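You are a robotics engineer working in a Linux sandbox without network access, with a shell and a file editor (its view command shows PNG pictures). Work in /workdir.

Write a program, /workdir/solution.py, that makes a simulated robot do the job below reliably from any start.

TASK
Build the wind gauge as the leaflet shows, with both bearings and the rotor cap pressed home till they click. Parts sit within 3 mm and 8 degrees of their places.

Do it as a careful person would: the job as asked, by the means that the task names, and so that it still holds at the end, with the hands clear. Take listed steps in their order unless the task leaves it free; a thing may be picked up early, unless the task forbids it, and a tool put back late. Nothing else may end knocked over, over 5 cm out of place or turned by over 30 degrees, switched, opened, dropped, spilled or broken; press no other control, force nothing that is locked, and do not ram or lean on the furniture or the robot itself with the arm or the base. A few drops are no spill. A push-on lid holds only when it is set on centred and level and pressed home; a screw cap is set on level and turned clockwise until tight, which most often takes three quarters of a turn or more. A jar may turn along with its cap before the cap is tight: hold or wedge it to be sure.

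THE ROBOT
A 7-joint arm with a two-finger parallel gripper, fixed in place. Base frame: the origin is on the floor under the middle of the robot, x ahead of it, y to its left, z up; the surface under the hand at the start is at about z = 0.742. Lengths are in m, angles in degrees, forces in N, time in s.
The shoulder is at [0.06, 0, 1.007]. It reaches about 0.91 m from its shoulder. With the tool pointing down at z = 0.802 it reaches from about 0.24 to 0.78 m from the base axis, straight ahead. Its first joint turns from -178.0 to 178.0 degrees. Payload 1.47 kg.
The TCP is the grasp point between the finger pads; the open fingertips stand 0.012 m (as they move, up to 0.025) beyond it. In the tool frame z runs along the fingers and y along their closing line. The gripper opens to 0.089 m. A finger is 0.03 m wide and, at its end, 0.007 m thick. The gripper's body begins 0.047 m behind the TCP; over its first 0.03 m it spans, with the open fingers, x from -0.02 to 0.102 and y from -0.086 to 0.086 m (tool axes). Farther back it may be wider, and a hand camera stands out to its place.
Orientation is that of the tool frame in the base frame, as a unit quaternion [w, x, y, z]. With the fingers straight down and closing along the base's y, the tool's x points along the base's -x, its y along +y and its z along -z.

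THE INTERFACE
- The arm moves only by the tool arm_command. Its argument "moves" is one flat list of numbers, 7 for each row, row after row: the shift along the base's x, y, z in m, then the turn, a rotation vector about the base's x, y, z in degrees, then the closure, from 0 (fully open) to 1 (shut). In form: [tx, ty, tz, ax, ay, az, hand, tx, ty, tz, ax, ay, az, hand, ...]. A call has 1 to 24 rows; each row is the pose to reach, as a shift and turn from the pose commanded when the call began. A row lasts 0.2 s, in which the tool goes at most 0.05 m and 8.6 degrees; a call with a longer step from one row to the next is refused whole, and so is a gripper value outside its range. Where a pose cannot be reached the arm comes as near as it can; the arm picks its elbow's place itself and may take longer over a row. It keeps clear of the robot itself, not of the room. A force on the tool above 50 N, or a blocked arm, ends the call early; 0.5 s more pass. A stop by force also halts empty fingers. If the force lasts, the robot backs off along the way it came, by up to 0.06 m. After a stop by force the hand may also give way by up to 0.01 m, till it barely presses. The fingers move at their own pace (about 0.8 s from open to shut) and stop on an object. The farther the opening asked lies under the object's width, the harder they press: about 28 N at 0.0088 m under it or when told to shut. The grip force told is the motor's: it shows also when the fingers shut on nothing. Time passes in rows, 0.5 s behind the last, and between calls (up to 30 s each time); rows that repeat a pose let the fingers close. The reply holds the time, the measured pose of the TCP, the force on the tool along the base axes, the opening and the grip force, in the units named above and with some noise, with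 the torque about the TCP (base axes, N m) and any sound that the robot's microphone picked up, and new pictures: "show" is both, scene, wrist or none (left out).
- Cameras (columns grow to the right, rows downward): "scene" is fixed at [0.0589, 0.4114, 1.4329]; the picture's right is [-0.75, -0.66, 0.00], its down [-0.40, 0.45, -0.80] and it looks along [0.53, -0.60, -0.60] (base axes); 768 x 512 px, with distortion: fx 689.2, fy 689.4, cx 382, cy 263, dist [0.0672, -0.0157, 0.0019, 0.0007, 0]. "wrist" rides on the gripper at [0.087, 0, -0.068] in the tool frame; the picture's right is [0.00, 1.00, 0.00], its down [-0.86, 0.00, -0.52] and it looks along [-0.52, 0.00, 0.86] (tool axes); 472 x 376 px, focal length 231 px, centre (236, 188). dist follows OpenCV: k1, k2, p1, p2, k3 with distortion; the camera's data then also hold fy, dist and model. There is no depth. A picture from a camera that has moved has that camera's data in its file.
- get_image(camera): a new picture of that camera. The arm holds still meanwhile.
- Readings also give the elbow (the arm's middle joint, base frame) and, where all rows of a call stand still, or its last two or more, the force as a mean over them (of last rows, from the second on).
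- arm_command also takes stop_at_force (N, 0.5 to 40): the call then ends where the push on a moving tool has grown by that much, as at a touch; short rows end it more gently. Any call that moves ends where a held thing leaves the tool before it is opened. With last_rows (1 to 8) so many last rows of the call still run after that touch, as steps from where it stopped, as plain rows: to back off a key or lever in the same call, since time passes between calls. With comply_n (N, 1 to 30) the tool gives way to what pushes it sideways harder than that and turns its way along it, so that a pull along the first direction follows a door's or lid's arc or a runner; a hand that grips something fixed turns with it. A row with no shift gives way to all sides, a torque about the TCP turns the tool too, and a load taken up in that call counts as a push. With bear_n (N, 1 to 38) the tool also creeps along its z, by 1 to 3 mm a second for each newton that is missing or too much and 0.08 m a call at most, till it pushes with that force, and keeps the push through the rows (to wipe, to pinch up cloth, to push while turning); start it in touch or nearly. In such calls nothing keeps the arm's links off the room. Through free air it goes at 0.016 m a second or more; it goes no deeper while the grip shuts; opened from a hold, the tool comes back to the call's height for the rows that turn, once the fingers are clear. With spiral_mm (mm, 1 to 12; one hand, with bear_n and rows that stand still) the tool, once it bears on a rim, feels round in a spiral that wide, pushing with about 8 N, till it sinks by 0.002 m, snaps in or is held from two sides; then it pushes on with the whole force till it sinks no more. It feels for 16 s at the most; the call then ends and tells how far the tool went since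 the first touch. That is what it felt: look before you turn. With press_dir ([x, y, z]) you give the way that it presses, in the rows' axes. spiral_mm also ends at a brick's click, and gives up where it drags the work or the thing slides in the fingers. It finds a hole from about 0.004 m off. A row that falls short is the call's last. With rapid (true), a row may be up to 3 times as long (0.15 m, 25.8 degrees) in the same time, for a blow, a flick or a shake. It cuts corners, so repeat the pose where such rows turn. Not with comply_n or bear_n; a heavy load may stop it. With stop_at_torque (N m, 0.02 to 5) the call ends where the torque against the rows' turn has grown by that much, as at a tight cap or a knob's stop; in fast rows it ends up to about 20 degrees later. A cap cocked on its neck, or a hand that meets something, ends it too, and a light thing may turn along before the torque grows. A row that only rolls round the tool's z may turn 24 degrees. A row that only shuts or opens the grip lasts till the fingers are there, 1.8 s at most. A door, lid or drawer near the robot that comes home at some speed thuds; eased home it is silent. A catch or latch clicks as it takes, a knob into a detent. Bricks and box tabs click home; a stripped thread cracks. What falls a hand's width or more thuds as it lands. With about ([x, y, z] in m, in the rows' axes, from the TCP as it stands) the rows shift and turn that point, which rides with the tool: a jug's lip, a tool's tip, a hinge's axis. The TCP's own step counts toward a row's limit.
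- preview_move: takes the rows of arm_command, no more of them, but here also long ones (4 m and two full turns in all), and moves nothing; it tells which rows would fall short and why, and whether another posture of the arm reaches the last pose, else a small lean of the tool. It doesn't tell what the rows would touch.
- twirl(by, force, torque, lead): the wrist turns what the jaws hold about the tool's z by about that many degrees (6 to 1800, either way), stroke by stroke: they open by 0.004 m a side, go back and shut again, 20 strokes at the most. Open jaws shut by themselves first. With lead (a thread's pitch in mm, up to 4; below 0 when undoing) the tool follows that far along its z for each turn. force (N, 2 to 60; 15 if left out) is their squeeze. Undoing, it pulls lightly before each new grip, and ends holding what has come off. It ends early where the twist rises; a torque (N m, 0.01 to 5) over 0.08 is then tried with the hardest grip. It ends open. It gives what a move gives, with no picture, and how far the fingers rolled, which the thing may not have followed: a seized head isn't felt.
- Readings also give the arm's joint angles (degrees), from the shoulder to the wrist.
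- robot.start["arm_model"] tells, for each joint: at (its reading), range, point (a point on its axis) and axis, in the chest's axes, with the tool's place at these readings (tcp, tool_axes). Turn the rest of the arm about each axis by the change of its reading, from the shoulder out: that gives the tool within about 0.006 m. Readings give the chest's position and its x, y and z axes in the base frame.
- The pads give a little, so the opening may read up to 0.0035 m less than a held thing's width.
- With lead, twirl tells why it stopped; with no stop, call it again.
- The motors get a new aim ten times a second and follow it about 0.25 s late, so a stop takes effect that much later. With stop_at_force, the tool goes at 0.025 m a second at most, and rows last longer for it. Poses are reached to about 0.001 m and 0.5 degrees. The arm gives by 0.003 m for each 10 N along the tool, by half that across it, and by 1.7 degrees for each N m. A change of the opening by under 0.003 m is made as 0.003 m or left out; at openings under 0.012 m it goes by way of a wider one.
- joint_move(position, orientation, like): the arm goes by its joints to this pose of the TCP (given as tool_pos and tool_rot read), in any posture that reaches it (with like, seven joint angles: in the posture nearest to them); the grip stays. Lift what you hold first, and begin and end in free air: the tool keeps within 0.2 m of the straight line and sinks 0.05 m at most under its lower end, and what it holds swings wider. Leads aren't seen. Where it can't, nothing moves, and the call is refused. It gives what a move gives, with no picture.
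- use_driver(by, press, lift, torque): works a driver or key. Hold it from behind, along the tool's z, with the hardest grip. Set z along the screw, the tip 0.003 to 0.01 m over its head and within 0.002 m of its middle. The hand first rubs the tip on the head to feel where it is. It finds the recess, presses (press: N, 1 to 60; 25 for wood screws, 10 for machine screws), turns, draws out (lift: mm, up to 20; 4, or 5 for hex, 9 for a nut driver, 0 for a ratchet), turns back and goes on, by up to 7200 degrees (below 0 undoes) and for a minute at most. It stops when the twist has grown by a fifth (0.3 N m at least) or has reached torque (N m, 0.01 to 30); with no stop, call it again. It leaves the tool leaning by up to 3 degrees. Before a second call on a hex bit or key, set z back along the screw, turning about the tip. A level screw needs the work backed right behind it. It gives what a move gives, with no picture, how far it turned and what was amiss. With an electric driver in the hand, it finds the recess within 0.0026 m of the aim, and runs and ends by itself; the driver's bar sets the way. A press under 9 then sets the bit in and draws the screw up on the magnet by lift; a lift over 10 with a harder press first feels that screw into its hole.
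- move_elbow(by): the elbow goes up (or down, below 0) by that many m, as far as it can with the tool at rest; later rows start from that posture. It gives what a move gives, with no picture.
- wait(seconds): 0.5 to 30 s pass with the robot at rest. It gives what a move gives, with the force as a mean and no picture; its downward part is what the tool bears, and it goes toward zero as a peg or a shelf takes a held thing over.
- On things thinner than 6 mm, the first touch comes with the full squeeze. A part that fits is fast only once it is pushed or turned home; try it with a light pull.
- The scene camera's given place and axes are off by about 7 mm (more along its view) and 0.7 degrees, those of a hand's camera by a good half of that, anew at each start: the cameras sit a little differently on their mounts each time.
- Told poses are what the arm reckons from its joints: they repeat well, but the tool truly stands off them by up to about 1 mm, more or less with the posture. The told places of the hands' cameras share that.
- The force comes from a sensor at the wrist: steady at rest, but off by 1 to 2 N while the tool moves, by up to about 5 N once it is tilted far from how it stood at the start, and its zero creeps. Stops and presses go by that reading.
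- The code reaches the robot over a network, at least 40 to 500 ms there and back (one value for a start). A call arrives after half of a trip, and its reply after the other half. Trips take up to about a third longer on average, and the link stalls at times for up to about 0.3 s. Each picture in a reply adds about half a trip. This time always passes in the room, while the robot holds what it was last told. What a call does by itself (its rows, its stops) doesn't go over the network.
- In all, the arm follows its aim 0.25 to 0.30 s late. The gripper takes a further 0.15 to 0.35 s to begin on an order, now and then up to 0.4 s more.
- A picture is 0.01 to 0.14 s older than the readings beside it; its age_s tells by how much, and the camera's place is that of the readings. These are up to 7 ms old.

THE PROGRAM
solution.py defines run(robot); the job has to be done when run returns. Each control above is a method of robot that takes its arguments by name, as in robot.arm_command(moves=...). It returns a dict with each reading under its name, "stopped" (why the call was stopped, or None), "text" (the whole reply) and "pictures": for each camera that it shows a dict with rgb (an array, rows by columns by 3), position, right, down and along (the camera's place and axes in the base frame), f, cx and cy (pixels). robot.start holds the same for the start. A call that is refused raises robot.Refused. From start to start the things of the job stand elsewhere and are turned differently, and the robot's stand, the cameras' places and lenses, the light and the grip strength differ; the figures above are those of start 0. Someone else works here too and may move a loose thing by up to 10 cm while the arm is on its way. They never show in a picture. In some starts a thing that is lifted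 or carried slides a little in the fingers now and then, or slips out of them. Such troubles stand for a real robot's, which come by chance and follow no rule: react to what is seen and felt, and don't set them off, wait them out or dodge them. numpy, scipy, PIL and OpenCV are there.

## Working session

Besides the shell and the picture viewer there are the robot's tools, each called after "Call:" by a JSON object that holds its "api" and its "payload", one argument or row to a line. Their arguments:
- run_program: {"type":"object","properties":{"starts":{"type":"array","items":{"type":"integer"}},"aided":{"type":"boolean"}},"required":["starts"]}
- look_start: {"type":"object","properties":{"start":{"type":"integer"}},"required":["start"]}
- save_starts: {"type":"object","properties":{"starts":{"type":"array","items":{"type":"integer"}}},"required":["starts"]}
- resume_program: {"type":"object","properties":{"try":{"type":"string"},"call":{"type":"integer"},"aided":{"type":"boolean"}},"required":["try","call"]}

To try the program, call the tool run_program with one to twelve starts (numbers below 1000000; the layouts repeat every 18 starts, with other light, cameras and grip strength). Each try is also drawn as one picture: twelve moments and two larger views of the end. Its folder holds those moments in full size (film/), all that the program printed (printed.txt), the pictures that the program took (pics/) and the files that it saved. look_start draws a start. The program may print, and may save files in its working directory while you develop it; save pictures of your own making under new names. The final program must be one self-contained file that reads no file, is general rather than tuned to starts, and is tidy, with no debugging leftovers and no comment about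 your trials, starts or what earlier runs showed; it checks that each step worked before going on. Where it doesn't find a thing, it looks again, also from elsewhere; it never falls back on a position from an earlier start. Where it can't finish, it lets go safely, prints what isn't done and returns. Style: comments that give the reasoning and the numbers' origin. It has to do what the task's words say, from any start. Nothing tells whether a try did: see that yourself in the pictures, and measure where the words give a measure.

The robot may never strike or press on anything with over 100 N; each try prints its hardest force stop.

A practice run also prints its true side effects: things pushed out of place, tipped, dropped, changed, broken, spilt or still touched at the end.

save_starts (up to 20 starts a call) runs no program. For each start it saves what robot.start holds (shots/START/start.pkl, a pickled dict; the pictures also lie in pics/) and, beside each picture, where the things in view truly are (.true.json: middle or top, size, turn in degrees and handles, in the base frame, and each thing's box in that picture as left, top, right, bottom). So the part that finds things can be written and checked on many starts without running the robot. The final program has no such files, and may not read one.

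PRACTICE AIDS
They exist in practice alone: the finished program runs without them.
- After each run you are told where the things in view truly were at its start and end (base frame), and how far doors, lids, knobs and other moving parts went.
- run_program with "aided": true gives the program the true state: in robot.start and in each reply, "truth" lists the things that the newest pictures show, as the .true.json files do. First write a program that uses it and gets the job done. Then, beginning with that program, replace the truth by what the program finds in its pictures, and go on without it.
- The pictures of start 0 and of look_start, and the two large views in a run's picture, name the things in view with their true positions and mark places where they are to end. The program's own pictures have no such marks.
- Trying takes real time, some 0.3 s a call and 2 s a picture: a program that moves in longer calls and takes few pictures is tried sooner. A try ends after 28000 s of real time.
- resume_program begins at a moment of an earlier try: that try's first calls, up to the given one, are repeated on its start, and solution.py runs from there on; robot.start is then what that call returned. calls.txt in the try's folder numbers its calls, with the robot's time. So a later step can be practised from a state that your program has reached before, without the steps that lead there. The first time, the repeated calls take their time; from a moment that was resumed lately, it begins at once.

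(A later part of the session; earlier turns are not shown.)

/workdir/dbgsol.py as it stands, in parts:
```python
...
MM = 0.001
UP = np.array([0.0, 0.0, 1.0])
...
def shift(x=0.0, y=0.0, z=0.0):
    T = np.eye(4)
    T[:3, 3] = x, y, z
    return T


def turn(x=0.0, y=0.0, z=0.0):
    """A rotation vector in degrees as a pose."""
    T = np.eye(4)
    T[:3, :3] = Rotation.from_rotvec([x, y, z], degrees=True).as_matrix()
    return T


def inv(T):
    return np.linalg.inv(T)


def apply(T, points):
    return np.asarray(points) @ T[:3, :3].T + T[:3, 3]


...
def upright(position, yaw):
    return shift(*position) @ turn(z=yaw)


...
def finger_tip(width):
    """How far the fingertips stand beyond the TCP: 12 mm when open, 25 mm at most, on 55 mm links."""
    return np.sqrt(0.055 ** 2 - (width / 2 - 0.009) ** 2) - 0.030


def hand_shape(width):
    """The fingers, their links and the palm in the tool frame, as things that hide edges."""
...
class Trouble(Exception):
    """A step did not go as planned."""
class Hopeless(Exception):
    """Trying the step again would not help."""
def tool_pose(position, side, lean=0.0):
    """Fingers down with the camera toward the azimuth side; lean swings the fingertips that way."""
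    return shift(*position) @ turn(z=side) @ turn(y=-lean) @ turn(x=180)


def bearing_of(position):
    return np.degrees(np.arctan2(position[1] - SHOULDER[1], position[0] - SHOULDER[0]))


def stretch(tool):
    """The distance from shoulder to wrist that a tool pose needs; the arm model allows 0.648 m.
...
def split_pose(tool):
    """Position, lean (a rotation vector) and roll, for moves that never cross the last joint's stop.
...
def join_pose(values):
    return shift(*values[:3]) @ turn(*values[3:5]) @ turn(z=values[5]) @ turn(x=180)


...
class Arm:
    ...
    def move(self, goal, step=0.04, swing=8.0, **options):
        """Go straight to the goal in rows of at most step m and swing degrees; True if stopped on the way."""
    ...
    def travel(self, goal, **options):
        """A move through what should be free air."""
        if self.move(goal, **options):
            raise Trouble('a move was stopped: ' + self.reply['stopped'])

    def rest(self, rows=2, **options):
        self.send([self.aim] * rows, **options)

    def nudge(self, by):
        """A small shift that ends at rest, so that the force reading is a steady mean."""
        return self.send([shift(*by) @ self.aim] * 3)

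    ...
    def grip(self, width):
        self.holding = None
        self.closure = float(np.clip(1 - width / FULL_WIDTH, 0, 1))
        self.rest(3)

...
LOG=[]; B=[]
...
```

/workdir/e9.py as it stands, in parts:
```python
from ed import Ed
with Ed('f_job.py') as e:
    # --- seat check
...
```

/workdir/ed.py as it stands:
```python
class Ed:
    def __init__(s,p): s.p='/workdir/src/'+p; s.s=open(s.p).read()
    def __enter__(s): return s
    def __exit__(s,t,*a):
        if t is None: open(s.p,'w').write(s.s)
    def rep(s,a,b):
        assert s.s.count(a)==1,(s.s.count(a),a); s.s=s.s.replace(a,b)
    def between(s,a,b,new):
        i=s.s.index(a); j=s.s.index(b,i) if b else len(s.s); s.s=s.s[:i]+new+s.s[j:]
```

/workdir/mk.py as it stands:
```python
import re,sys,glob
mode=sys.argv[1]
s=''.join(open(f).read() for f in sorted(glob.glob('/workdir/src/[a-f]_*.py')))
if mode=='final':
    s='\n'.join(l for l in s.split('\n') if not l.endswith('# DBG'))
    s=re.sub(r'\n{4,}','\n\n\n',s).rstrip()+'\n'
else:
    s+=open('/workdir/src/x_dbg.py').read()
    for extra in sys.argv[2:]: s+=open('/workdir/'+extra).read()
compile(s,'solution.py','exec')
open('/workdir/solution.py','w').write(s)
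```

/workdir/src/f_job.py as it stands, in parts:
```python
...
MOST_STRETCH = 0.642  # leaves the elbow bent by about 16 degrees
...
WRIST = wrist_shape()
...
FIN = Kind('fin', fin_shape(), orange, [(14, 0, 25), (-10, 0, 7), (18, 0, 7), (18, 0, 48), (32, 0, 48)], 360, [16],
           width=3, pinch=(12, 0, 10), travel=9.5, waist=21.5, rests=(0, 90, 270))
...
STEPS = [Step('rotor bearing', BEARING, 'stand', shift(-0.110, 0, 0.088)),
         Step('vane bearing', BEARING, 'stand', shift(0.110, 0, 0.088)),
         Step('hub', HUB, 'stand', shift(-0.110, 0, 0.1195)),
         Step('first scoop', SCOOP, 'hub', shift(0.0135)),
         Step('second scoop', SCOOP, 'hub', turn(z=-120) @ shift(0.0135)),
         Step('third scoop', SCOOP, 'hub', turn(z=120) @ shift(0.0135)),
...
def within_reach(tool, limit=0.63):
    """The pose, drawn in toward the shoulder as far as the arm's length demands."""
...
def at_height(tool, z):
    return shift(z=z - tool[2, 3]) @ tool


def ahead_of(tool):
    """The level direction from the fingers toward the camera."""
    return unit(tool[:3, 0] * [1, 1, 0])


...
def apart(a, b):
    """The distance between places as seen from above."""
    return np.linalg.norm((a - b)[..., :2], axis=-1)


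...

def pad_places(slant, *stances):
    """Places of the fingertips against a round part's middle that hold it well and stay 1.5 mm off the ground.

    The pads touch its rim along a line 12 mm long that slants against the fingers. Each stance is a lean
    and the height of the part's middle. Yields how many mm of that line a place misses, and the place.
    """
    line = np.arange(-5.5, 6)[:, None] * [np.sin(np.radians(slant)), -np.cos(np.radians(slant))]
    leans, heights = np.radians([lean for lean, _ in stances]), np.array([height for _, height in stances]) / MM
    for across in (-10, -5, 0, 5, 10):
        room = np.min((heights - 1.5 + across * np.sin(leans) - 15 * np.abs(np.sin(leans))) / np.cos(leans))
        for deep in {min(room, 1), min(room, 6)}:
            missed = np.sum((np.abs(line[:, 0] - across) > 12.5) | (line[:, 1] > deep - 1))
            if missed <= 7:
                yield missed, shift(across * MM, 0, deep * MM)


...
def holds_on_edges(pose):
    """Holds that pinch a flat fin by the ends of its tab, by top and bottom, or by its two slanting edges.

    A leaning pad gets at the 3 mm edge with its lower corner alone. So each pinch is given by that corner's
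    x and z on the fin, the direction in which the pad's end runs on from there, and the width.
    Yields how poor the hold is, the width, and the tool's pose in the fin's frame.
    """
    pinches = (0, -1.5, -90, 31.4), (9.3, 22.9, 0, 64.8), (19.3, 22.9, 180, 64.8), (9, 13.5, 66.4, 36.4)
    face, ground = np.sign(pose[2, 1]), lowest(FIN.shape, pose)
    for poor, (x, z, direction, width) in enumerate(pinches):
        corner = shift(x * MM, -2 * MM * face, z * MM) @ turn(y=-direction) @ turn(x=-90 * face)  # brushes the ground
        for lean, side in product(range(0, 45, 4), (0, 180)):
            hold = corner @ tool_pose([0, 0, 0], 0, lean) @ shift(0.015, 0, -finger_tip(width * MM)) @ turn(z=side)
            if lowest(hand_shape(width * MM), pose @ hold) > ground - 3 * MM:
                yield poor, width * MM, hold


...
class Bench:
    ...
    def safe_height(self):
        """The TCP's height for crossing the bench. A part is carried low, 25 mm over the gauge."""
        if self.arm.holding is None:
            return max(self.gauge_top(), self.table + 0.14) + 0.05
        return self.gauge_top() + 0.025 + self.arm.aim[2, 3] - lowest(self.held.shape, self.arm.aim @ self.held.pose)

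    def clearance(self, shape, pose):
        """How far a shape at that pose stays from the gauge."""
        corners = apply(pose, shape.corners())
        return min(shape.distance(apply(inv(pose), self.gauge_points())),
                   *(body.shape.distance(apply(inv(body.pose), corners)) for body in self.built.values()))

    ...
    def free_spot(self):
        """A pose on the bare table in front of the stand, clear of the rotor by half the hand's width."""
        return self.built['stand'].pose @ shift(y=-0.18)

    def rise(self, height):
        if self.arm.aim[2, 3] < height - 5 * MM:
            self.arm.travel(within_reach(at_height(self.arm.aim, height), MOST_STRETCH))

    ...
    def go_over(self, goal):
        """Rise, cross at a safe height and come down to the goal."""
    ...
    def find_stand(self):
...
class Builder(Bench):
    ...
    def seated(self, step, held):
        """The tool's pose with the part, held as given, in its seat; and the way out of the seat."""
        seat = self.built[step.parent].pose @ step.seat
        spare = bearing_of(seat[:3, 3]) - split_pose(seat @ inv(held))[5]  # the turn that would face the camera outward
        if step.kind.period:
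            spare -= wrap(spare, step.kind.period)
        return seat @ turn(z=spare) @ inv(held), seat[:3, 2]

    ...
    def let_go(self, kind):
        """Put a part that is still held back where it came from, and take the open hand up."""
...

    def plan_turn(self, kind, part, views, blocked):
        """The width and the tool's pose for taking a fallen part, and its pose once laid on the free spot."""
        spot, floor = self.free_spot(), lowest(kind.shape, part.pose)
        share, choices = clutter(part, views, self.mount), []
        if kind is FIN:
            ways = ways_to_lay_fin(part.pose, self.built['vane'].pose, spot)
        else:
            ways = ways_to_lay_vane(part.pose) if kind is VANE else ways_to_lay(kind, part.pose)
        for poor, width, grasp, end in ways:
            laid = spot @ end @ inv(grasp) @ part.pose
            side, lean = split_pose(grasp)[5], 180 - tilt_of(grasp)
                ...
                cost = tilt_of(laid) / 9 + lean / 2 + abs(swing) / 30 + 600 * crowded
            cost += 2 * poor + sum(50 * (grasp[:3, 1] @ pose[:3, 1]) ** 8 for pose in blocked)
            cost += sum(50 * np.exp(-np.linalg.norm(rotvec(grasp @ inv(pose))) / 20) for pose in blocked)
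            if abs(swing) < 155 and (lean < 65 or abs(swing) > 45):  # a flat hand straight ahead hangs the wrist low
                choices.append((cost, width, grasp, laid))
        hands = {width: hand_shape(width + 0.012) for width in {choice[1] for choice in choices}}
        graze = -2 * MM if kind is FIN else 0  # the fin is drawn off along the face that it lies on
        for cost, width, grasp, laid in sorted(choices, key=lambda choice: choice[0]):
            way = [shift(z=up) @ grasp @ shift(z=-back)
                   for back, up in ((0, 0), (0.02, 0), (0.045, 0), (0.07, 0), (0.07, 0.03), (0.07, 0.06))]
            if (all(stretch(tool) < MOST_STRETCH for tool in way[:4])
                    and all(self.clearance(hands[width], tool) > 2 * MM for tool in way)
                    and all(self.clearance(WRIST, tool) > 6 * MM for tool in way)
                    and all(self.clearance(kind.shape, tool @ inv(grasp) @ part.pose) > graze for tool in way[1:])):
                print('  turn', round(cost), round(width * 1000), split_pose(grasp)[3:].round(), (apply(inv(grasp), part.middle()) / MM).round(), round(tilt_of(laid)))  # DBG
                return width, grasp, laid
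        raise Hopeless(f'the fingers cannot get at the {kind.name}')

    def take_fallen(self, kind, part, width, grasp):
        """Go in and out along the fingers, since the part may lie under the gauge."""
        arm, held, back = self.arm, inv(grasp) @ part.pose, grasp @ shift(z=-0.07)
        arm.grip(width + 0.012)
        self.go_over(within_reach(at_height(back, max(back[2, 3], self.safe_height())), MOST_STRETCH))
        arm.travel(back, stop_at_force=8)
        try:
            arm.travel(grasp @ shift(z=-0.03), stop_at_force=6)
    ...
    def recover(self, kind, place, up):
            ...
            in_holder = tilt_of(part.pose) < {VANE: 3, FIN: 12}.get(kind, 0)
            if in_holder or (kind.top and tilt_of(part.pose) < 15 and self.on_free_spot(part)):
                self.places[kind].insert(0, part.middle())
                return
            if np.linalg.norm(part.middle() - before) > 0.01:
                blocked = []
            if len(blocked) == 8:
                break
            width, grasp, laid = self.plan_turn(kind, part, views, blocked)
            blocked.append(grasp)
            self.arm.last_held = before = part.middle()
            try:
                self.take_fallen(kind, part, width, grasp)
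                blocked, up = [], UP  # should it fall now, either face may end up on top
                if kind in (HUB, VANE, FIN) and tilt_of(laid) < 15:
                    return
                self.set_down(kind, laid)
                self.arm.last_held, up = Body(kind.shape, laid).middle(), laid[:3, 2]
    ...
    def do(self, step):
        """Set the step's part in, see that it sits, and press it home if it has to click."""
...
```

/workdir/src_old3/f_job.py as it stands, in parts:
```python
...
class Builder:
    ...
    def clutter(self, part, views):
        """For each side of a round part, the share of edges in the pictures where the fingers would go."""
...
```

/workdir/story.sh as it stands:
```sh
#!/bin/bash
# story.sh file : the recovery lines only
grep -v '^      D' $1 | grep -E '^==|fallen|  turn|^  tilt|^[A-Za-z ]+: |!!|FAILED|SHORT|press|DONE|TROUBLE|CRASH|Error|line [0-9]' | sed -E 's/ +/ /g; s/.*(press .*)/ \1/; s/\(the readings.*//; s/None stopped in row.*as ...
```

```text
truly, at the end (base frame, m): wind gauge arm middle [0.649, -0.116, 0.787], turned -94.0 degrees; rotor hub middle [0.696, 0.252, 0.781], turned -94.0 degrees; wind scoop middle [0.723, 0.159, 0.766], turned -94.0 degrees; wind scoop middle [0.648, 0.164, 0.766], turned -94.0 degrees; wind scoop middle [0.574, 0.168, 0.766], turned -94.0 degrees; wind vane middle [0.642, -0.229, 0.841], turned -93.0 degrees; tail fin middle [0.638, -0.3, 0.882], turned -94.0 degrees; sealed bearing middle [0.525, -0.359, 0.752], turned -90.0 degrees; sealed bearing middle [0.642, -0.226, 0.835], turned -83.0 degrees; rotor cap middle [0.597, 0.258, 0.753], turned -94.0 degrees
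                                                                                                                                                                                                                                                                                                                                                                                                                                                                                                                                                                                                                                                                                                                                                                                                                                                                                                                                                                                                                                                                                                                                                                                                                                                                                                                                                                                                                                                                                                                                                                                                                                                                                                                                                                                                                                                                                                                                                                                                                                                                                                                                                                                                                                                                                                                                                                                                                                                                                                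                                                                                                  .

start 390: the program ran to its end; ended at 849 s after 336 calls; force stops 0; side effects: none; picture: runs/057_start390/film.png
truly, at the start (base frame, m): wind gauge arm middle [0.684, 0.004, 0.777], turned -91.0 degrees; rotor hub middle [0.713, 0.373, 0.771], turned -91.0 degrees; wind scoop middle [0.745, 0.282, 0.756], turned -91.0 degrees; wind scoop middle [0.67, 0.283, 0.756], turned -91.0 degrees; wind scoop middle [0.595, 0.284, 0.756], turned -91.0 degrees; wind vane middle [0.687, -0.278, 0.763], turned -78.0 degrees; tail fin middle [0.61, -0.277, 0.771], turned -78.0 degrees; sealed bearing middle [0.538, -0.271, 0.742], turned -78.0 degrees; sealed bearing middle [0.553, -0.344, 0.742], turned -78.0 degrees; rotor cap middle [0.614, 0.375, 0.743], turned -91.0 degrees; rotor parts tray middle [0.663, 0.304, 0.748], turned -91.0 degrees
truly, at the end (base frame, m): wind gauge arm middle [0.684, 0.004, 0.777], turned -91.0 degrees; rotor hub middle [0.713, 0.373, 0.771], turned -91.0 degrees; wind scoop middle [0.745, 0.282, 0.756], turned -91.0 degrees; wind scoop middle [0.67, 0.283, 0.756], turned -91.0 degrees; wind scoop middle [0.595, 0.284, 0.756], turned -91.0 degrees; wind vane middle [0.682, -0.109, 0.831], turned -90.0 degrees; tail fin middle [0.682, -0.181, 0.872], turned -90.0 degrees; sealed bearing middle [0.538, -0.271, 0.742], turned -78.0 degrees; sealed bearing middle [0.682, -0.106, 0.825], turned -68.0 degrees; rotor cap middle [0.614, 0.375, 0.743], turned -91.0 degrees
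                                                                                                                                                                                                                                                                                                                                                                                                                                                                                                                                                                                                                                                                                                                                                                                                                                                                                                                                                                                                                                                                                                                                                                                                                                                                                                                                                                                                                                                                                                                                                                                                                                                                                                                                                                                                                                                                                                                                                                                                                                                                                                                                                                                                                                                                                                                                                                                                                                                                                                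                                                                                                  .

start 391: the program ran to its end; ended at 556 s after 227 calls; force stops 0; side effects: none; picture: runs/057_start391/film.png
truly, at the start (base frame, m): wind gauge arm middle [0.701, 0.07, 0.782], turned -75.0 degrees; rotor hub middle [0.631, 0.434, 0.775], turned -75.0 degrees; wind scoop middle [0.686, 0.355, 0.761], turned -75.0 degrees; wind scoop middle [0.613, 0.336, 0.761], turned -75.0 degrees; wind scoop middle [0.541, 0.317, 0.761], turned -75.0 degrees; wind vane middle [0.8, -0.206, 0.768], turned -82.0 degrees; tail fin middle [0.724, -0.199, 0.775], turned -82.0 degrees; sealed bearing middle [0.652, -0.19, 0.747], turned -82.0 degrees; sealed bearing middle [0.663, -0.264, 0.747], turned -82.0 degrees; rotor cap middle [0.534, 0.409, 0.748], turned -75.0 degrees; rotor parts tray middle [0.601, 0.354, 0.753], turned -75.0 degrees
truly, at the end (base frame, m): wind gauge arm middle [0.701, 0.07, 0.782], turned -75.0 degrees; rotor hub middle [0.631, 0.434, 0.775], turned -75.0 degrees; wind scoop middle [0.686, 0.355, 0.761], turned -75.0 degrees; wind scoop middle [0.613, 0.336, 0.761], turned -75.0 degrees; wind scoop middle [0.541, 0.317, 0.761], turned -75.0 degrees; wind vane middle [0.729, -0.039, 0.835], turned -75.0 degrees; tail fin middle [0.744, -0.042, 0.737], turned 87.0 degrees; sealed bearing middle [0.652, -0.19, 0.747], turned -82.0 degrees; sealed bearing middle [0.728, -0.036, 0.83], turned -61.0 degrees; rotor cap middle [0.534, 0.409, 0.748], turned -75.0 degrees
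                                                                                                                                                                                                                                                                                                                                                                                                                                                                                                                                                                                                                                                                                                                                                                                                                                                                                                                                                                                                                                                                                                                                                                                                                                                                                                                                                                                                                                                                                                                                                                                                                                                                                                                                                                                                                                                                                                                                                                                                                                                                                                                                                                                                                                                                                                                                                                                                                                                                                                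                                                                                                  .

start 392: the program ran to its end; ended at 1493 s after 571 calls; force stops 0; side effects: none; picture: runs/057_start392/film.png
truly, at the start (base frame, m): wind gauge arm middle [0.687, -0.178, 0.794], turned -95.0 degrees; rotor hub middle [0.743, 0.189, 0.787], turned -95.0 degrees; wind scoop middle [0.768, 0.096, 0.773], turned -95.0 degrees; wind scoop middle [0.693, 0.102, 0.773], turned -95.0 degrees; wind scoop middle [0.618, 0.108, 0.773], turned -95.0 degrees; wind vane middle [0.686, -0.503, 0.78], turned -111.0 degrees; tail fin middle [0.623, -0.459, 0.787], turned -112.0 degrees; sealed bearing middle [0.565, -0.415, 0.759], turned -112.0 degrees; sealed bearing middle [0.538, -0.485, 0.759], turned -112.0 degrees; rotor cap middle [0.643, 0.197, 0.76], turned -95.0 degrees
truly, at the end (base frame, m): wind gauge arm middle [0.686, -0.178, 0.794], turned -94.0 degrees; rotor hub middle [0.743, 0.189, 0.787], turned -95.0 degrees; wind scoop middle [0.768, 0.096, 0.773], turned -95.0 degrees; wind scoop middle [0.693, 0.102, 0.773], turned -95.0 degrees; wind scoop middle [0.618, 0.108, 0.773], turned -95.0 degrees; wind vane middle [0.678, -0.29, 0.847], turned -90.0 degrees; tail fin middle [0.615, -0.301, 0.749], turned -177.0 degrees; sealed bearing middle [0.575, -0.407, 0.759], turned -114.0 degrees; sealed bearing middle [0.678, -0.288, 0.842], turned -90.0 degrees; rotor cap middle [0.643, 0.197, 0.76], turned -95.0 degrees
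                                                                                                                                                                                                                                                                                                                                                                                                                                                                                                                                                                                                                                                                                                                                                                                                                                                                                                                                                                                                                                                                                                                                                                                                                                                                                                                                                                                                                                                                                                                                                                                                                                                                                                                                                                                                                                                                                                                                                                                                                                                                                                                                                                                                                                                                                                                                                                                                                                                                                                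                                                                                                  .

start 393: the program ran to its end; ended at 598 s after 237 calls; force stops 0; side effects: none; picture: runs/057_start393/film.png
truly, at the start (base frame, m): wind gauge arm middle [0.681, -0.121, 0.79], turned -93.0 degrees; rotor hub middle [0.726, 0.247, 0.784], turned -93.0 degrees; wind scoop middle [0.753, 0.155, 0.769], turned -93.0 degrees; wind scoop middle [0.678, 0.159, 0.769], turned -93.0 degrees; wind scoop middle [0.603, 0.163, 0.769], turned -93.0 degrees; wind vane middle [0.698, -0.402, 0.776], turned -88.0 degrees; tail fin middle [0.623, -0.387, 0.784], turned -88.0 degrees; sealed bearing middle [0.552, -0.369, 0.755], turned -88.0 degrees; sealed bearing middle [0.554, -0.444, 0.755], turned -88.0 degrees; rotor cap middle [0.626, 0.253, 0.756], turned -93.0 degrees; vane parts tray middle [0.628, -0.407, 0.761], turned -88.0 degrees
truly, at the end (base frame, m): wind gauge arm middle [0.681, -0.121, 0.79], turned -93.0 degrees; rotor hub middle [0.726, 0.247, 0.784], turned -93.0 degrees; wind scoop middle [0.753, 0.155, 0.769], turned -93.0 degrees; wind scoop middle [0.678, 0.159, 0.769], turned -93.0 degrees; wind scoop middle [0.603, 0.163, 0.769], turned -93.0 degrees; wind vane middle [0.675, -0.234, 0.843], turned -93.0 degrees; tail fin middle [0.639, -0.643, 0.746], turned -160.0 degrees; sealed bearing middle [0.552, -0.369, 0.755], turned -88.0 degrees; sealed bearing middle [0.675, -0.231, 0.838], turned -82.0 degrees; rotor cap middle [0.626, 0.253, 0.756], turned -93.0 degrees
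                                                                                                                                                                                                                                                                                                                                                                                                                                                                                                                                                                                                                                                                                                                                                                                                                                                                                                                                                                                                                                                                                                                                                                                                                                                                                                                                                                                                                                                                                                                                                                                                                                                                                                                                                                                                                                                                                                                                                                                                                                                                                                                                                                                                                                                                                                                                                                                                                                                                                                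                                                                                                  .

start 394: the program ran to its end; ended at 399 s after 215 calls; force stops 0; side effects: none; picture: runs/057_start394/film.png
truly, at the start (base frame, m): wind gauge arm middle [0.661, 0.148, 0.79], turned -81.0 degrees; rotor hub middle [0.626, 0.517, 0.784], turned -81.0 degrees; wind scoop middle [0.673, 0.433, 0.769], turned -81.0 degrees; wind scoop middle [0.599, 0.421, 0.769], turned -81.0 degrees; wind scoop middle [0.525, 0.409, 0.769], turned -81.0 degrees; wind vane middle [0.758, -0.146, 0.776], turned -76.0 degrees; tail fin middle [0.682, -0.148, 0.784], turned -76.0 degrees; sealed bearing middle [0.609, -0.145, 0.755], turned -76.0 degrees; sealed bearing middle [0.627, -0.218, 0.755], turned -76.0 degrees; rotor cap middle [0.527, 0.501, 0.756], turned -81.0 degrees
truly, at the end (base frame, m): wind gauge arm middle [0.661, 0.148, 0.79], turned -81.0 degrees; rotor hub middle [0.626, 0.517, 0.784], turned -81.0 degrees; wind scoop middle [0.673, 0.433, 0.769], turned -81.0 degrees; wind scoop middle [0.599, 0.421, 0.769], turned -81.0 degrees; wind scoop middle [0.525, 0.409, 0.769], turned -81.0 degrees; wind vane middle [0.678, 0.037, 0.843], turned -81.0 degrees; tail fin middle [0.656, 0.037, 0.753], turned 130.0 degrees; sealed bearing middle [0.609, -0.145, 0.755], turned -76.0 degrees; sealed bearing middle [0.678, 0.039, 0.838], turned -67.0 degrees; rotor cap middle [0.527, 0.501, 0.756], turned -81.0 degrees
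                                                                                                                                                                                                                                                                                                                                                                                                                                                                                                                                                                                                                                                                                                                                                                                                                                                                                                                                                                                                                                                                                                                                                                                                                                                                                                                                                                                                                                                                                                                                                                                                                                                                                                                                                                                                                                                                                                                                                                                                                                                                                                                                                                                                                                                                                                                                                                                                                                                                                                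                                                                                                  .

start 395: the program ran to its end; ended at 710 s after 319 calls; force stops 0; side effects: none; picture: runs/057_start395/film.png
truly, at the start (base frame, m): wind gauge arm middle [0.656, -0.187, 0.79], turned -104.0 degrees; rotor hub middle [0.768, 0.167, 0.783], turned -104.0 degrees; wind scoop middle [0.778, 0.071, 0.769], turned -104.0 degrees; wind scoop middle [0.706, 0.089, 0.769], turned -104.0 degrees; wind scoop middle [0.633, 0.106, 0.769], turned -104.0 degrees; wind vane middle [0.618, -0.497, 0.776], turned -98.0 degrees; tail fin middle [0.547, -0.469, 0.783], turned -99.0 degrees; sealed bearing middle [0.48, -0.439, 0.755], turned -99.0 degrees; sealed bearing middle [0.469, -0.513, 0.755], turned -99.0 degrees; rotor cap middle [0.671, 0.191, 0.756], turned -104.0 degrees
truly, at the end (base frame, m): wind gauge arm middle [0.656, -0.187, 0.79], turned -104.0 degrees; rotor hub middle [0.768, 0.167, 0.783], turned -104.0 degrees; wind scoop middle [0.778, 0.071, 0.769], turned -104.0 degrees; wind scoop middle [0.706, 0.089, 0.769], turned -104.0 degrees; wind scoop middle [0.633, 0.106, 0.769], turned -104.0 degrees; wind vane middle [0.629, -0.296, 0.843], turned -103.0 degrees; tail fin middle [0.614, -0.366, 0.884], turned -103.0 degrees; sealed bearing middle [0.63, -0.293, 0.838], turned -94.0 degrees; sealed bearing middle [0.528, -0.561, 0.755], turned -86.0 degrees; rotor cap middle [0.671, 0.191, 0.756], turned -104.0 degrees
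                                                                                                                                                                                                                                                                                                                                                                                                                                                                                                                                                                                                                                                                                                                                                                                                                                                                                                                                                                                                                                                                                                                                                                                                                                                                                                                                                                                                                                                                                                                                                                                                                                                                                                                                                                                                                                                                                                                                                                                                                                                                                                                                                                                                                                                                                                                                                                                                                                                                                                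                                                                                                  .
```

```bash
cd /workdir && cat > finstory.sh <<'E'
#!/bin/bash
for d in "$@"; do echo "## ${d##*start}"; sed -n '/SIMULATED/,$p' $d/printed.txt > /tmp/p.txt; grep -m1 'D tail fin' /tmp/p.txt; ./story.sh /tmp/p.txt 150 | cut -c1-330 | head -${N:-9}; done
E
chmod +x finstory.sh; ./finstory.sh runs/057_*
```

```text
## 384
      D tail fin [0.679, -0.261, 0.742] -78.0 90
fin: SIMULATED DROP.| stand 0.88 4 [ 0.6 -0.3] f0.83, 0.14 f0.75, 0.25 T tilt 90 err [0.6 0.7 0.6] 1.0| tilt 90 [0.253 0.011 0.006]| turn 57 65 [ 4. 1. -77.] [ 6. 0. 18.] 90| !! 522.4 [0.6792, -0.2567, 0.768] 0.0773 touch|Picking up the fin: something is in the way of the fingers.| stand 0.65 3 [-0.2 0.1] f0.78, 0.24 f0.78, 0.09
## 385
      D tail fin [0.565, -0.524, 0.751] 158.0 90
fin: SIMULATED DROP.| stand 0.64 4 [ 0.6 -0.5] f0.24, 0.13 f0.3, 0.28 f0.29, 0.2 f0.28, 0.21 f0.37, 0.19 f0.18, 0.13Stopped: the fin was not found again.|Not done: fin.|DONE 675.2|
## 386
      D tail fin [0.731, -0.22, 0.753] 75.0 120
fin: SIMULATED DROP.| stand 0.68 4 [ 0.6 -0.8] f0.25, 0.2 f0.28, 0.27 f0.25, 0.19 f0.81, 0.49 f0.17, 0.07 f0.19, 0.08 f0.26, 0.18 f0.12, 0.11Stopped: the fin was not found|Not done: fin.|DONE 736.3|
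## 387
      D tail fin [0.592, -0.526, 0.755] -101.0 90
fin: SIMULATED DROP.| stand 0.77 4 [ 0. -0.6] f0.78, 0.19 f0.79, 0.14 T tilt 90 err [-0.4 1.4 -0.1] 0.3| tilt 90 [ 0.246 -0.004 0.005]|Stopped: the fingers cannot get at the fin.|Not done: fin.|DONE 505.1|
## 388
      D tail fin [0.541, -0.361, 0.737] -176.0 90
fin: SIMULATED DROP.| stand 0.71 4 [-0. -0.3] f0.72, 0.2 f0.78, 0.09 T tilt 90 err [-0.1 -1. 0.9] 1.5| tilt 90 [ 0.328 -0.073 0.007]| turn 21 36 [-0. -2. 70.] [ 6. 3. 22.] 90|Picking up the fin: the fingers did not close on the fin.| stand 0.91 2 [ 0.3 -0.1] f0.78, 0.17 f0.78, 0.14 T tilt 90 err [-0.2 -0.3 0.3] 1.4| tilt 89 [ 0.
## 389
      D tail fin [0.6, -0.549, 0.75] 25.0 77
fin: SIMULATED DROP.| stand 0.75 4 [ 0.7 -0.3] f0.43, 0.21 f0.71, 0.17 T tilt 77 err [-0.4 0.6 0.1] -0.6| tilt 77 [ 0.435 -0.021 0.009]| turn 22 31 [-20. -11. -65.] [-34. -10. 9.] 90| turn weight -0.04| stand 0.56 4 [-0.8 -0. ] f0.65, 0.24 f0.65, 0.25 T tilt 90 err [-0.5 -0.2 -0.6] 0.2| tilt 90 [ 0.112 -0.006 0.124]| turn -143 3
## 390
      D tail fin [0.526, -0.452, 0.733] -98.0 90
fin: SIMULATED DROP.| stand 0.81 4 [ 0.3 -0.1] f0.36, 0.08 f0.34, 0.33 f0.75, 0.4 f0.81, 0.09 T tilt 90 err [0. 0.2 0.5] -0.6| tilt 90 [ 0.458 -0.15 0.001]| turn 14 65 [ 0. -1. -98.] [-14. 0. 18.] 90| turn weight 0.21| stand 0.77 4 [-0.1 -0.1] f0.72, 0.26 f0.72, 0.37 T tilt 90 err [ 0.1 -0.2 -0.1] -0.5| tilt 90 [ 0.11 -0.005 0.1
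## 391
      D tail fin [0.744, -0.042, 0.737] 87.0 90
fin: SIMULATED DROP.| stand 0.69 4 [ 0.2 -0.1] f0.74, 0.14 f0.77, 0.18 T tilt 90 err [ 0.3 -1.3 0.7] 0.8| tilt 89 [0.12 0.014 0.002]|Stopped: the fingers cannot get at the fin.|Not done: fin.|DONE 555.6|
## 392
      D tail fin [0.587, -0.462, 0.753] -31.0 90
fin: SIMULATED DROP.| stand 0.68 4 [ 0.4 -0.3] f0.7, 0.18 f0.73, 0.09 T tilt 90 err [-2.1 -0.4 0.7] -2.5| tilt 88 [ 0.292 -0.075 0.007]| turn 16 65 [ -0. 3. -31.] [ 6. 0. 18.] 90| turn weight 0.21| !! 560.5 [0.6697, -0.2808, 0.8928] 0.0449 None stopped in row 11: the held thing left the tool; the commanded pose is now the measur
## 393
      D tail fin [0.639, -0.643, 0.746] -160.0 90
fin: SIMULATED DROP.| stand 0.81 4 [ 0.2 -0. ] f0.17, 0.1 f0.8, 0.65 f0.66, 0.28 T tilt 90 err [ 2. 1.1 -0.4] 0.1| tilt 91 [ 0.523 -0.01 0.001]|Stopped: the fingers cannot get at the fin.|Not done: fin.|DONE 598.1|
## 394
      D tail fin [0.656, 0.037, 0.753] 130.0 84
fin: SIMULATED DROP.| stand 0.69 4 [ 0.2 -0.1] f0.66, 0.17 f0.7, 0.18 T tilt 84 err [0.2 0.6 0.6] 5.8| tilt 84 [ 0.109 -0.022 0.009]|Stopped: the fingers cannot get at the fin.|Not done: fin.|DONE 398.8|
## 395
      D tail fin [0.472, -0.475, 0.749] 59.0 90
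fin: SIMULATED DROP.| stand 0.81 4 [ 0.6 -0.7] f0.7, 0.15 f0.78, 0.11 T tilt 90 err [-0.8 -0.1 0.6] -0.8| tilt 89 [ 0.325 -0.109 0.006]| turn 46 65 [ -1. -1. -121.] [14. -0. 18.] 90| turn weight 0.23| stand 0.75 4 [-0.4 0.4] f0.71, 0.22 f0.71, 0.29 T tilt 90 err [-0.1 0. -0.7] -0.4| tilt 90 [ 0.109 -0.006 0.124]| turn -137 3 [ -
```

```bash
cd /workdir && cat > finstory.sh <<'E'
#!/bin/bash
for d in "$@"; do echo "## ${d##*start}"; sed -n '/SIMULATED/,$p' $d/printed.txt > /tmp/p.txt; ./story.sh /tmp/p.txt 130 | sed -E 's/ stand [0-9.]+ [0-9] \[[^]]*\]/\n/g; s/T tilt [0-9]+ err/e/g; s/Picking up the fin: //g; s/the fingers //g; s/None stopped in row [0-9]+: the held thing left[^|]*/LEFT/g' | cut -c1-250 | head -${N:-12}; done
E
./finstory.sh runs/057_start384 runs/057_start392 runs/057_start388; grep -A12 'turn -1' runs/057_start389/printed.txt | cut -c1-300 | tail -12
```

```text
## 384
fin: SIMULATED DROP.|
 f0.83, 0.14 f0.75, 0.25 e [0.6 0.7 0.6] 1.0| tilt 90 [0.253 0.011 0.006]| turn 57 65 [ 4. 1. -77.] [ 6. 0. 18.] 90| !! 522.4 [0.6792, -0.2567, 0.768] 0.0773 touch|something is in the way of the fingers.|
 f0.78, 0.24 f0.78, 0.09 e [0.3 0.7 0.5] 0.9| tilt 90 [0.253 0.011 0.005]| turn 97 36 [ -8. -43. -11.] [-7. -3. 29.] 90| !! 602.6 [0.6548, -0.2589, 0.7785] 0.0488 touch|something is in the way of the fingers.|
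 f0.77, 0.29 f0.79, 0.21 e [0.3 0.1 0.6] 1.0| tilt 91 [0.254 0.013 0.006]| turn 146 65 [ -4. 0. -78.] [-14. 0. 18.] 90| !! 686.7 [0.6853, -0.2726, 0.7692] 0.0773 touch|something is in the way of the fingers.|
 f0.74, 0.17 f0.76, 0.13 e [0.2 0.4 0.4]| tilt 89 [0.254 0.013 0.006]| turn 194 36 [ -9. -44. -12.] [-7. -3. 29.] 90| !! 766.6 [0.6577, -0.2586, 0.7782] 0.0488 touch|something is in the way of the fingers.|
 f0.73, 0.2 f0.76, 0.19 e [0.4 0.6 0.6] -0.4| tilt 88 [0.254 0.018 0.006]| turn 216 65 [ 12. 1. -78.] [ 6. 0. 20.] 90| !! 853.7 [0.6855, -0.2617, 0.7651] 0.0773 touch|something is in the way of the fingers.|
 f0.73, 0.25 f0.76, 0.09 e [0.3 0.5 0.4] -0.8| tilt 89 [0.255 0.017 0.005]| turn 308 65 [ -4. -2. -79.] [-14. 0. 18.] 90| !! 936.7 [0.687, -0.273, 0.7708] 0.077 touch|something is in the way of the fingers.|
 f0.72, 0.2 f0.73, 0.11 e [0.4 1. 0.6] 0.5| tilt 89 [0.255 0.019 0.006]| turn 385 65 [ 12. 1. -78.] [ 6. -0. 20.] 90|did not close on the fin.|
 f0.74, 0.09 f0.77, 0.11 e [0.1 1. 0.4] 0.8| tilt 90 [ 0.259 -0.005 0.005]| turn 56 65 [ 4. 1. -78.] [ 6. -0. 18.] 90| !! 1107.9 [0.6631, -0.2631, 0.7677] 0.077 touch|something is in the way of the fingers.|
 f0.74, 0.21 f0.75, 0.14 e [0.1 1.2 0.5] 0.4| tilt 89 [ 0.258 -0.005 0.005]| turn 72 36 [ 0. -1. -11.] [-6. -3. 22.] 90| !! 1185.8 [0.6689, -0.2688, 0.7749] 0.0488 touch|something is in the way of the fingers.|
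 f0.78, 0.17 f0.78, 0.1 e [-0.4 0.3 0.4] 0.8| tilt 90 [ 0.259 -0.003 0.005]| turn 124 31 [ 1. -0. -168.] [-39. -10. 23.] 90| !! 1272.9 [0.6243, -0.2669, 0.7781] 0.0433 touch|something is in the way of the fingers.|
 f0.79, 0.23 f0.79, 0.1 e [-0.1 0.2 0.3] 0.6| tilt 90 [ 0.259 -0.003 0.005]| turn 149 65 [ -3. -1. -78.] [-14. -0. 18.] 90| !! 1354.9 [0.6679, -0.2794, 0.7704] 0.0777 touch|something is in the way of the fingers.|
## 392
fin: SIMULATED DROP.|
 f0.7, 0.18 f0.73, 0.09 e [-2.1 -0.4 0.7] -2.5| tilt 88 [ 0.292 -0.075 0.007]| turn 16 65 [ -0. 3. -31.] [ 6. 0. 18.] 90| turn weight 0.21| !! 560.5 [0.6697, -0.2808, 0.8928] 0.0449 LEFT|the part slipped out of the fingers.|
 f0.78, 0.25 f0.73, 0.11 e [-1.7 -0.7 -0.5] 1.4| tilt 87 [ 0.106 -0.076 0.002]| turn 27 36 [-2. -2. 76.] [ 6. 3. 22.] 90| !! 682.6 [0.5934, -0.2801, 0.7969] 0.0483 touch|something is in the way of the fingers.|
 f0.73, 0.19 f0.71, 0.12 e [-2. -1. 0.1] 2.1| tilt 88 [ 0.105 -0.077 0.002]| turn 32 65 [ -1. -7. -170.] [ 6. -0. 18.] 90|did not close on the fin.|
 f0.76, 0.24 f0.76, 0.21 e [-1.9 -0.1 -0.2] 0.8| tilt 88 [ 0.139 -0.068 0.002]| turn 56 65 [ -2. -1. -174.] [-14. 0. 18.] 90| !! 854.5 [0.5947, -0.3139, 0.7775] 0.0768 touch|something is in the way of the fingers.|
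 f0.76, 0.14 f0.76, 0.24 e [-1.7 -0.3 -0.4] -0.5| tilt 88 [ 0.139 -0.068 0.001]| turn 118 65 [ 2. -32. 6.] [-6. 0. 23.] 90| !! 929.2 [0.5936, -0.3135, 0.7828] 0.0772 touch|something is in the way of the fingers.|
 f0.76, 0.12 f0.76, 0.14 e [-1.3 -0.6 -0.2] -0.3| tilt 88 [ 0.139 -0.068 0.002]| turn 180 65 [ 2. -32. -174.] [ 6. -0. 23.] 90| !! 1013.0 [0.5957, -0.3131, 0.7829] 0.0768 touch|something is in the way of the fingers.|
 f0.72, 0.14 f0.72, 0.18 e [-1.5 -0.3 -0.9] 0.5| tilt 88 [ 0.138 -0.068 0.001]| turn 249 65 [ 3. -45. 7.] [-7. 0. 25.] 90| !! 1095.6 [0.5847, -0.3134, 0.7825] 0.0768 touch|something is in the way of the fingers.|
 f0.74, 0.14 f0.74, 0.26 e [-1.6 -0.7 -0.4] -0.4| tilt 88 [ 0.138 -0.067 0.002]| turn 297 65 [ -2. 4. -174.] [-14. 0. 18.] 90| !! 1180.8 [0.5972, -0.3119, 0.7772] 0.0772 touch|something is in the way of the fingers.|
 f0.72, 0.17 f0.72, 0.2 e [-1.9 -0.5 -0.7] 0.6| tilt 88 [ 0.138 -0.067 0.001]| turn 361 65 [ 3. -45. -173.] [ 7. 0. 25.] 90| !! 1265.9 [0.5916, -0.3106, 0.7747] 0.0768 touch|something is in the way of the fingers.|
 f0.74, 0.15 f0.74, 0.21 e [-0.8 -1. -0.1] 0.5| tilt 88 [ 0.129 -0.063 0.002]| turn 443 65 [ -2. -1. -177.] [-14. -0. 18.] 90| !! 1348.1 [0.5988, -0.3027, 0.7768] 0.0772 touch|something is in the way of the fingers.|
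 f0.71, 0.14 f0.71, 0.2 e [-1.2 -1. -0.2] 0.5| tilt 88 [ 0.129 -0.063 0.002]| turn 494 65 [ -1. -33. 3.] [-6. -0. 23.] 90| !! 1424.4 [0.5981, -0.3026, 0.7826] 0.0768 touch|something is in the way of the fingers.|
## 388
fin: SIMULATED DROP.|
 f0.72, 0.2 f0.78, 0.09 e [-0.1 -1. 0.9] 1.5| tilt 90 [ 0.328 -0.073 0.007]| turn 21 36 [-0. -2. 70.] [ 6. 3. 22.] 90|did not close on the fin.|
 f0.78, 0.17 f0.78, 0.14 e [-0.2 -0.3 0.3] 1.4| tilt 89 [ 0.334 -0.048 0.006]| turn 20 36 [-1. -1. 68.] [ 6. 3. 22.] 90| turn weight 0.13|
 f0.69, 0.23 f0.69, 0.23 e [ 0. -0.3 -0.2] -2.5| tilt 98 [ 0.13 -0.008 0.124]| turn 46 65 [ 3. -8. -85.] [-6. 0. 18.] 90| turn weight 0.39|
 f0.66, 0.22 f0.66, 0.26 e [-0.1 -1.2 0.2] 0.2| tilt 90 [ 0.114 -0.004 0.125]| turn -139 3 [ 10. -89. -83.] [11. 1. 33.] 0| turn weight -0.13|DONE 928.6|
  tip [-24.7, -10.7, 9.7, 120.9, 1.6, 69.5, 76.8]
  tip [-35.2, 10.5, -10.0, 115.6, 56.7, 101.6, 33.0]
  tip [-34.2, -32.9, 12.4, 170.0, 153.5, 53.3, -66.2]
  T tilt 90 err [-0.5  0.1  0.2] 0.2
  T tilt 90 err [0.5 0.1 0.8] 0.2
  turn weight -0.07
  tip [-45.1, 14.0, 1.1, 117.5, 55.2, 96.7, 29.3]
  tip [-31.3, -9.2, 16.2, 125.9, 2.5, 63.1, 76.2]
   stand 0.0 0 [-0.1  0.4]   vane 0.95 1 [0.5 0.2]   best [-0.   0.3  0. ] [-0.6 -0.  -0.7] 0.98  T tilt 2 err [ 0.2 -3.   5.6] 1.0
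   stand 0.86 0 [0.7 0.1]   vane 0.87 2 [ 0.4 -0.1]   best [ 0.   0.1 -0. ] [0.3 0.  0.1] 0.96  T tilt 3 err [-0.4 -2.4  8.5] 0.8
   stand 0.89 0 [0.7 0.1]   vane 0.79 3 [ 0.1 -0.1]   best [ 0.  -0.2 -0. ] [0.2 0.  0.4] 0.94  T tilt 3 err [-0.1 -1.8  8.7] 0.4
  !! 636.2 [0.6365, -0.3105, 0.9333] 0.0027 None stopped in row 22: the force on the tool changed by as much as was asked; the commanded pose now lies on the row's line, as far along as the tool got []
```

```bash
cd /workdir && cat pics.py | head -30; python3 - <<'E'
import pickle,glob,json,numpy as np
from PIL import Image,ImageDraw
import dbgsol as S
im=Image.new('RGB',(300*4,300*2))
for i,s in enumerate([384,385,386,387,388,390,392,394]):
    d=f'runs/057_start{s}'; LOG,m=pickle.load(open(d+'/log.pkl','rb'))
    fs=sorted(glob.glob(d+'/pics/*_wrist.json'))
    js=[json.load(open(f)) for f in fs]
    best=None
    for l in [l for l in LOG if 'find_fallen' in l['tag']][:7]:
        t=[t for t in l['truth'] if t['name']=='tail fin']
        if not t: continue
        k=min((k for k in range(len(js)) if np.linalg.norm(np.array(js[k]['position'])-l['cam'])<2e-4),key=lambda k:abs(k-[id(x) for x in LOG].index(id(l)))); j=js[k]
        p=np.array(t[0]['centre'])-j['position']; z=p@j['along']; u=236+231*p@j['right']/z; v=188+231*p@j['down']/z
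        c=np.hypot(u-236,v-130)+z*300
        if best is None or c<best[0]: best=(c,fs[k],u,v)
    _,f,u,v=best; a=Image.open(f.replace('.json','.png')).convert('RGB').crop((u-90,v-90,u+90,v+90)).resize((300,300)); ImageDraw.Draw(a).text((4,4),str(s),fill='yellow'); im.paste(a,(300*(i%4),300*(i//4)))
im.save('mfin.png')
E
```

```text
exec(open('dev.py').read())
run='runs/'+sys.argv[1]
ns=sorted(int(os.path.basename(f).split('_')[0]) for f in glob.glob(run+'/pics/*_wrist.json'))
if len(sys.argv)==2 or sys.argv[2]=='l':
    lo=int(sys.argv[3]) if len(sys.argv)>3 else 0; hi=int(sys.argv[4]) if len(sys.argv)>4 else 9999
    print(' '.join(f"{n}:{','.join(str(int(round(x*100))) for x in loadview(run,n).tool[:3,3])}" for n in ns if lo<=n<=hi))
else:
    sheet([plain(loadview(run,int(n)),1,0.6,False) for n in sys.argv[2:]],min(3,len(sys.argv)-2))
```

View /workdir/mfin.png

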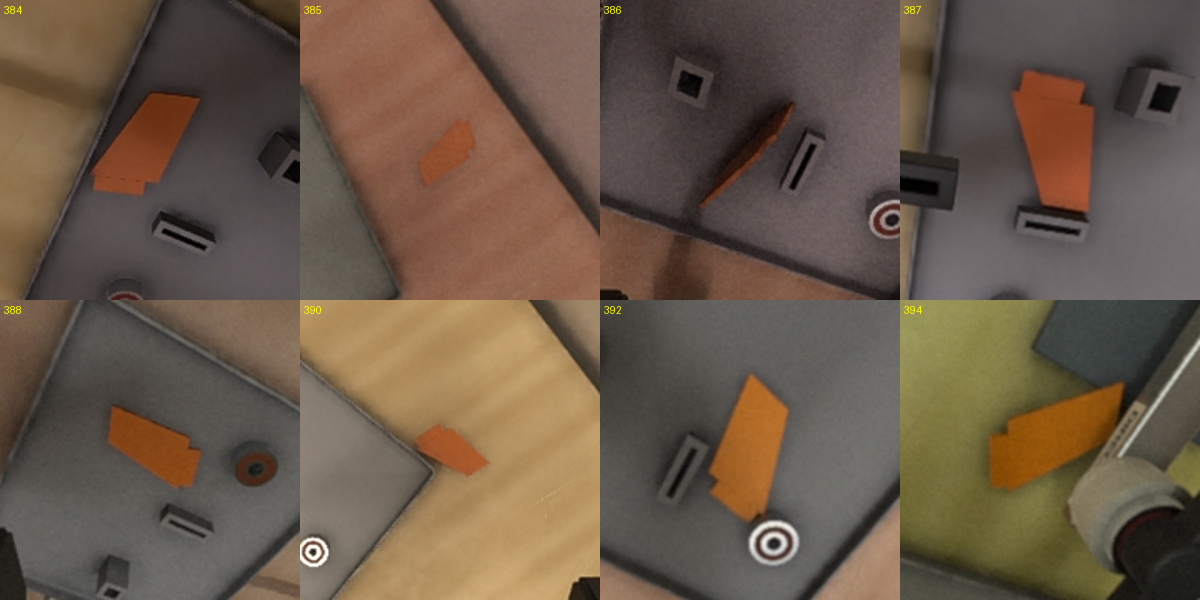

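```bash
cd /workdir && cat > e10.py <<'E'
from ed import Ed
with Ed('f_job.py') as e:
    e.rep("""    A leaning pad gets at the 3 mm edge with its lower corner alone. So each pinch is given by that corner's
    x and z on the fin, the direction in which the pad's end runs on from there, and the width.
""","""    A leaning pad gets at the 3 mm edge with its lower corner alone. So each pinch is given by that corner's
    x and z on the fin, the direction in which the pad's end runs on from there, and the width. Top and bottom
    face each other only at x = 13 to 16 mm, so there the pads reach as far past that as their lean allows.
""")
    e.rep("(9.3, 22.9, 0, 64.8), (19.3, 22.9, 180, 64.8)","(13, 22.9, 0, 64.8), (16, 22.9, 180, 64.8)")
    e.rep("""            hold = corner @ tool_pose([0, 0, 0], 0, lean) @ shift(0.015, 0, -finger_tip(width * MM)) @ turn(z=side)
""","""            past = 0.013 / (1 + lean / 5) * (direction % 180 == 0)
            hold = corner @ tool_pose([-past, 0, 0], 0, lean) @ shift(0.015, 0, -finger_tip(width * MM)) @ turn(z=side)
""")
    e.rep("product(range(0, 45, 4), (0, 180))","product(range(0, 25, 4), (0, 180))")
    e.rep("""def pad_places(""","""def way_out(tool):
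    \"\"\"Poses back along the fingers and then up, since what they are at may lie under the gauge.\"\"\"
    return [shift(z=up) @ tool @ shift(z=-back)
            for back, up in ((0, 0), (0.02, 0), (0.045, 0), (0.07, 0), (0.07, 0.03), (0.07, 0.06))]


def pad_places(""")
    e.rep("""            way = [shift(z=up) @ grasp @ shift(z=-back)
                   for back, up in ((0, 0), (0.02, 0), (0.045, 0), (0.07, 0), (0.07, 0.03), (0.07, 0.06))]
            if (all(stretch(tool) < MOST_STRETCH for tool in way[:4])
                    and all(self.clearance(hands[width], tool) > 2 * MM for tool in way)
                    and all(self.clearance(WRIST, tool) > 6 * MM for tool in way)
                    and all(self.clearance(kind.shape, tool @ inv(grasp) @ part.pose) > graze for tool in way[1:])):
""","""            carried = [tool @ inv(grasp) @ part.pose for tool in way_out(grasp)[1:]]
            if self.has_room(hands[width], grasp) and all(self.clearance(kind.shape, pose) > graze for pose in carried):
""")
    e.rep("""    def plan_turn(self, kind, part, views, blocked):
        \"\"\"The width and the tool's pose for taking a fallen part, and its pose once laid on the free spot.\"\"\"
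""","""    def has_room(self, hand, tool):
        way = way_out(tool)
        return (all(stretch(pose) < MOST_STRETCH for pose in way[:4])
                and all(self.clearance(hand, pose) > 2 * MM and self.clearance(WRIST, pose) > 6 * MM for pose in way))

    def approach(self, tool):
        \"\"\"Go to where the way in along the fingers begins, and return that pose.\"\"\"
        back = way_out(tool)[3]
        self.go_over(within_reach(at_height(back, max(back[2, 3], self.safe_height())), MOST_STRETCH))
        self.arm.travel(back, stop_at_force=8)
        return back

    def plan_turn(self, kind, part, views, blocked):
        \"\"\"The width and the tool's pose for taking a fallen part and its pose once laid down, or None.\"\"\"
""")
    e.rep("""        raise Hopeless(f'the fingers cannot get at the {kind.name}')

    def take_fallen(self, kind, part, width, grasp):
        \"\"\"Go in and out along the fingers, since the part may lie under the gauge.\"\"\"
        arm, held, back = self.arm, inv(grasp) @ part.pose, grasp @ shift(z=-0.07)
        arm.grip(width + 0.012)
        self.go_over(within_reach(at_height(back, max(back[2, 3], self.safe_height())), MOST_STRETCH))
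        arm.travel(back, stop_at_force=8)
""","""        return None

    def drag_fin(self, part, views):
        \"\"\"Slide a hemmed-in fin by a finger's width toward more room, with the shut fingertips on its middle.\"\"\"
        arm, share, middle, hand = self.arm, clutter(part, views, self.mount), part.middle(), hand_shape(0)

        def crowded(pull):
            edges = np.mean([share(upright(middle + pull, side), 0) for side in range(0, 180, 45)])
            return edges + apart(middle + pull, self.free_spot()[:3, 3]) / 4

        pull = min((apply(turn(z=azimuth), [0.03, 0, 0]) for azimuth in range(0, 360, 30)), key=crowded)
        for lean, swing in product(range(0, 61, 10), sorted(range(-120, 121, 30), key=abs)):
            tool = tool_pose(middle, bearing_of(middle) + swing, lean) @ shift(0.015 * (lean > 0), 0, -finger_tip(0))
            if self.has_room(hand, tool) and self.has_room(hand, shift(*pull) @ tool):
                break
        else:
            raise Hopeless('the fingers cannot get at the fin')
        arm.grip(0)
        self.approach(tool)
        if not arm.move(shift(z=4 * MM) @ tool, stop_at_force=6):
            arm.rest(3)
            free = arm.force
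            for _ in range(8):
                if (arm.force - free)[2] < 2.5:  # more might drag the tray along
                    arm.nudge(-0.7 * MM * UP)
            print('  turn drag', lean, swing, (pull / MM).round(), (arm.force - free).round(1), end='')  # DBG
            arm.travel(shift(*pull) @ arm.aim, step=0.003)
            print((arm.force - free).round(1))  # DBG
        arm.travel(arm.aim @ shift(z=-0.06), step=0.008)

    def take_fallen(self, kind, part, width, grasp):
        arm, held = self.arm, inv(grasp) @ part.pose
        arm.grip(width + 0.012)
        back = self.approach(grasp)
""")
    e.rep("""            width, grasp, laid = self.plan_turn(kind, part, views, blocked)
""","""            plan = self.plan_turn(kind, part, views, blocked)
            if kind is FIN and (blocked or plan is None) and part.middle()[2] < self.table + 0.03:
                self.drag_fin(part, views)
                self.let_go(kind)
                blocked, place = [], part.middle()
                continue
            if plan is None:
                raise Hopeless(f'the fingers cannot get at the {kind.name}')
            width, grasp, laid = plan
""")
E
PYTHONPATH=. python3 e10.py; cat > drop6.py <<'E'


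_line=Builder.line_up; DROPPED=set()
def line(self,step):
    if step.kind is FIN and step.name not in DROPPED:
        DROPPED.add(step.name); arm=self.arm
        rng=np.random.default_rng(int(arm.reply['clock']*10))
        goal,axis=self.seated(step,self.held.pose)
        goal=shift(*-0.04*(self.built['stand'].pose[:3,1]+ahead_of(goal)))@goal
        h=self.safe_height(); u=rng.uniform(0,1.5)
        self.rise(arm.aim[2,3]+(h-arm.aim[2,3])*min(u,1))
        if u>1:
            a,c=split_pose(arm.aim),split_pose(within_reach(at_height(goal,h),MOST_STRETCH))
            arm.travel(join_pose(a+(c-a)*(u-1)*2))
        arm.grip(0.03); arm.rest(5); arm.grip(0)
        raise Trouble('SIMULATED DROP')
    return _line(self,step)
Builder.line_up=line
STEPS[:]=[STEPS[0],STEPS[1],STEPS[7],STEPS[8]]
def build(self):
    self.find_stand()
    for step in STEPS:
        print('==',step.name,self.arm.reply['clock']); self.do(step); self.done.append(step)
Builder.build=build
E
sed -i "s/print('.\\\\n'\*3+' '\*3000+'.')/print('.\\\\n'*3+' '*3000+'.')/" src/x_dbg.py; python3 mk.py debug drop6.py
```

```text
(no output)
```

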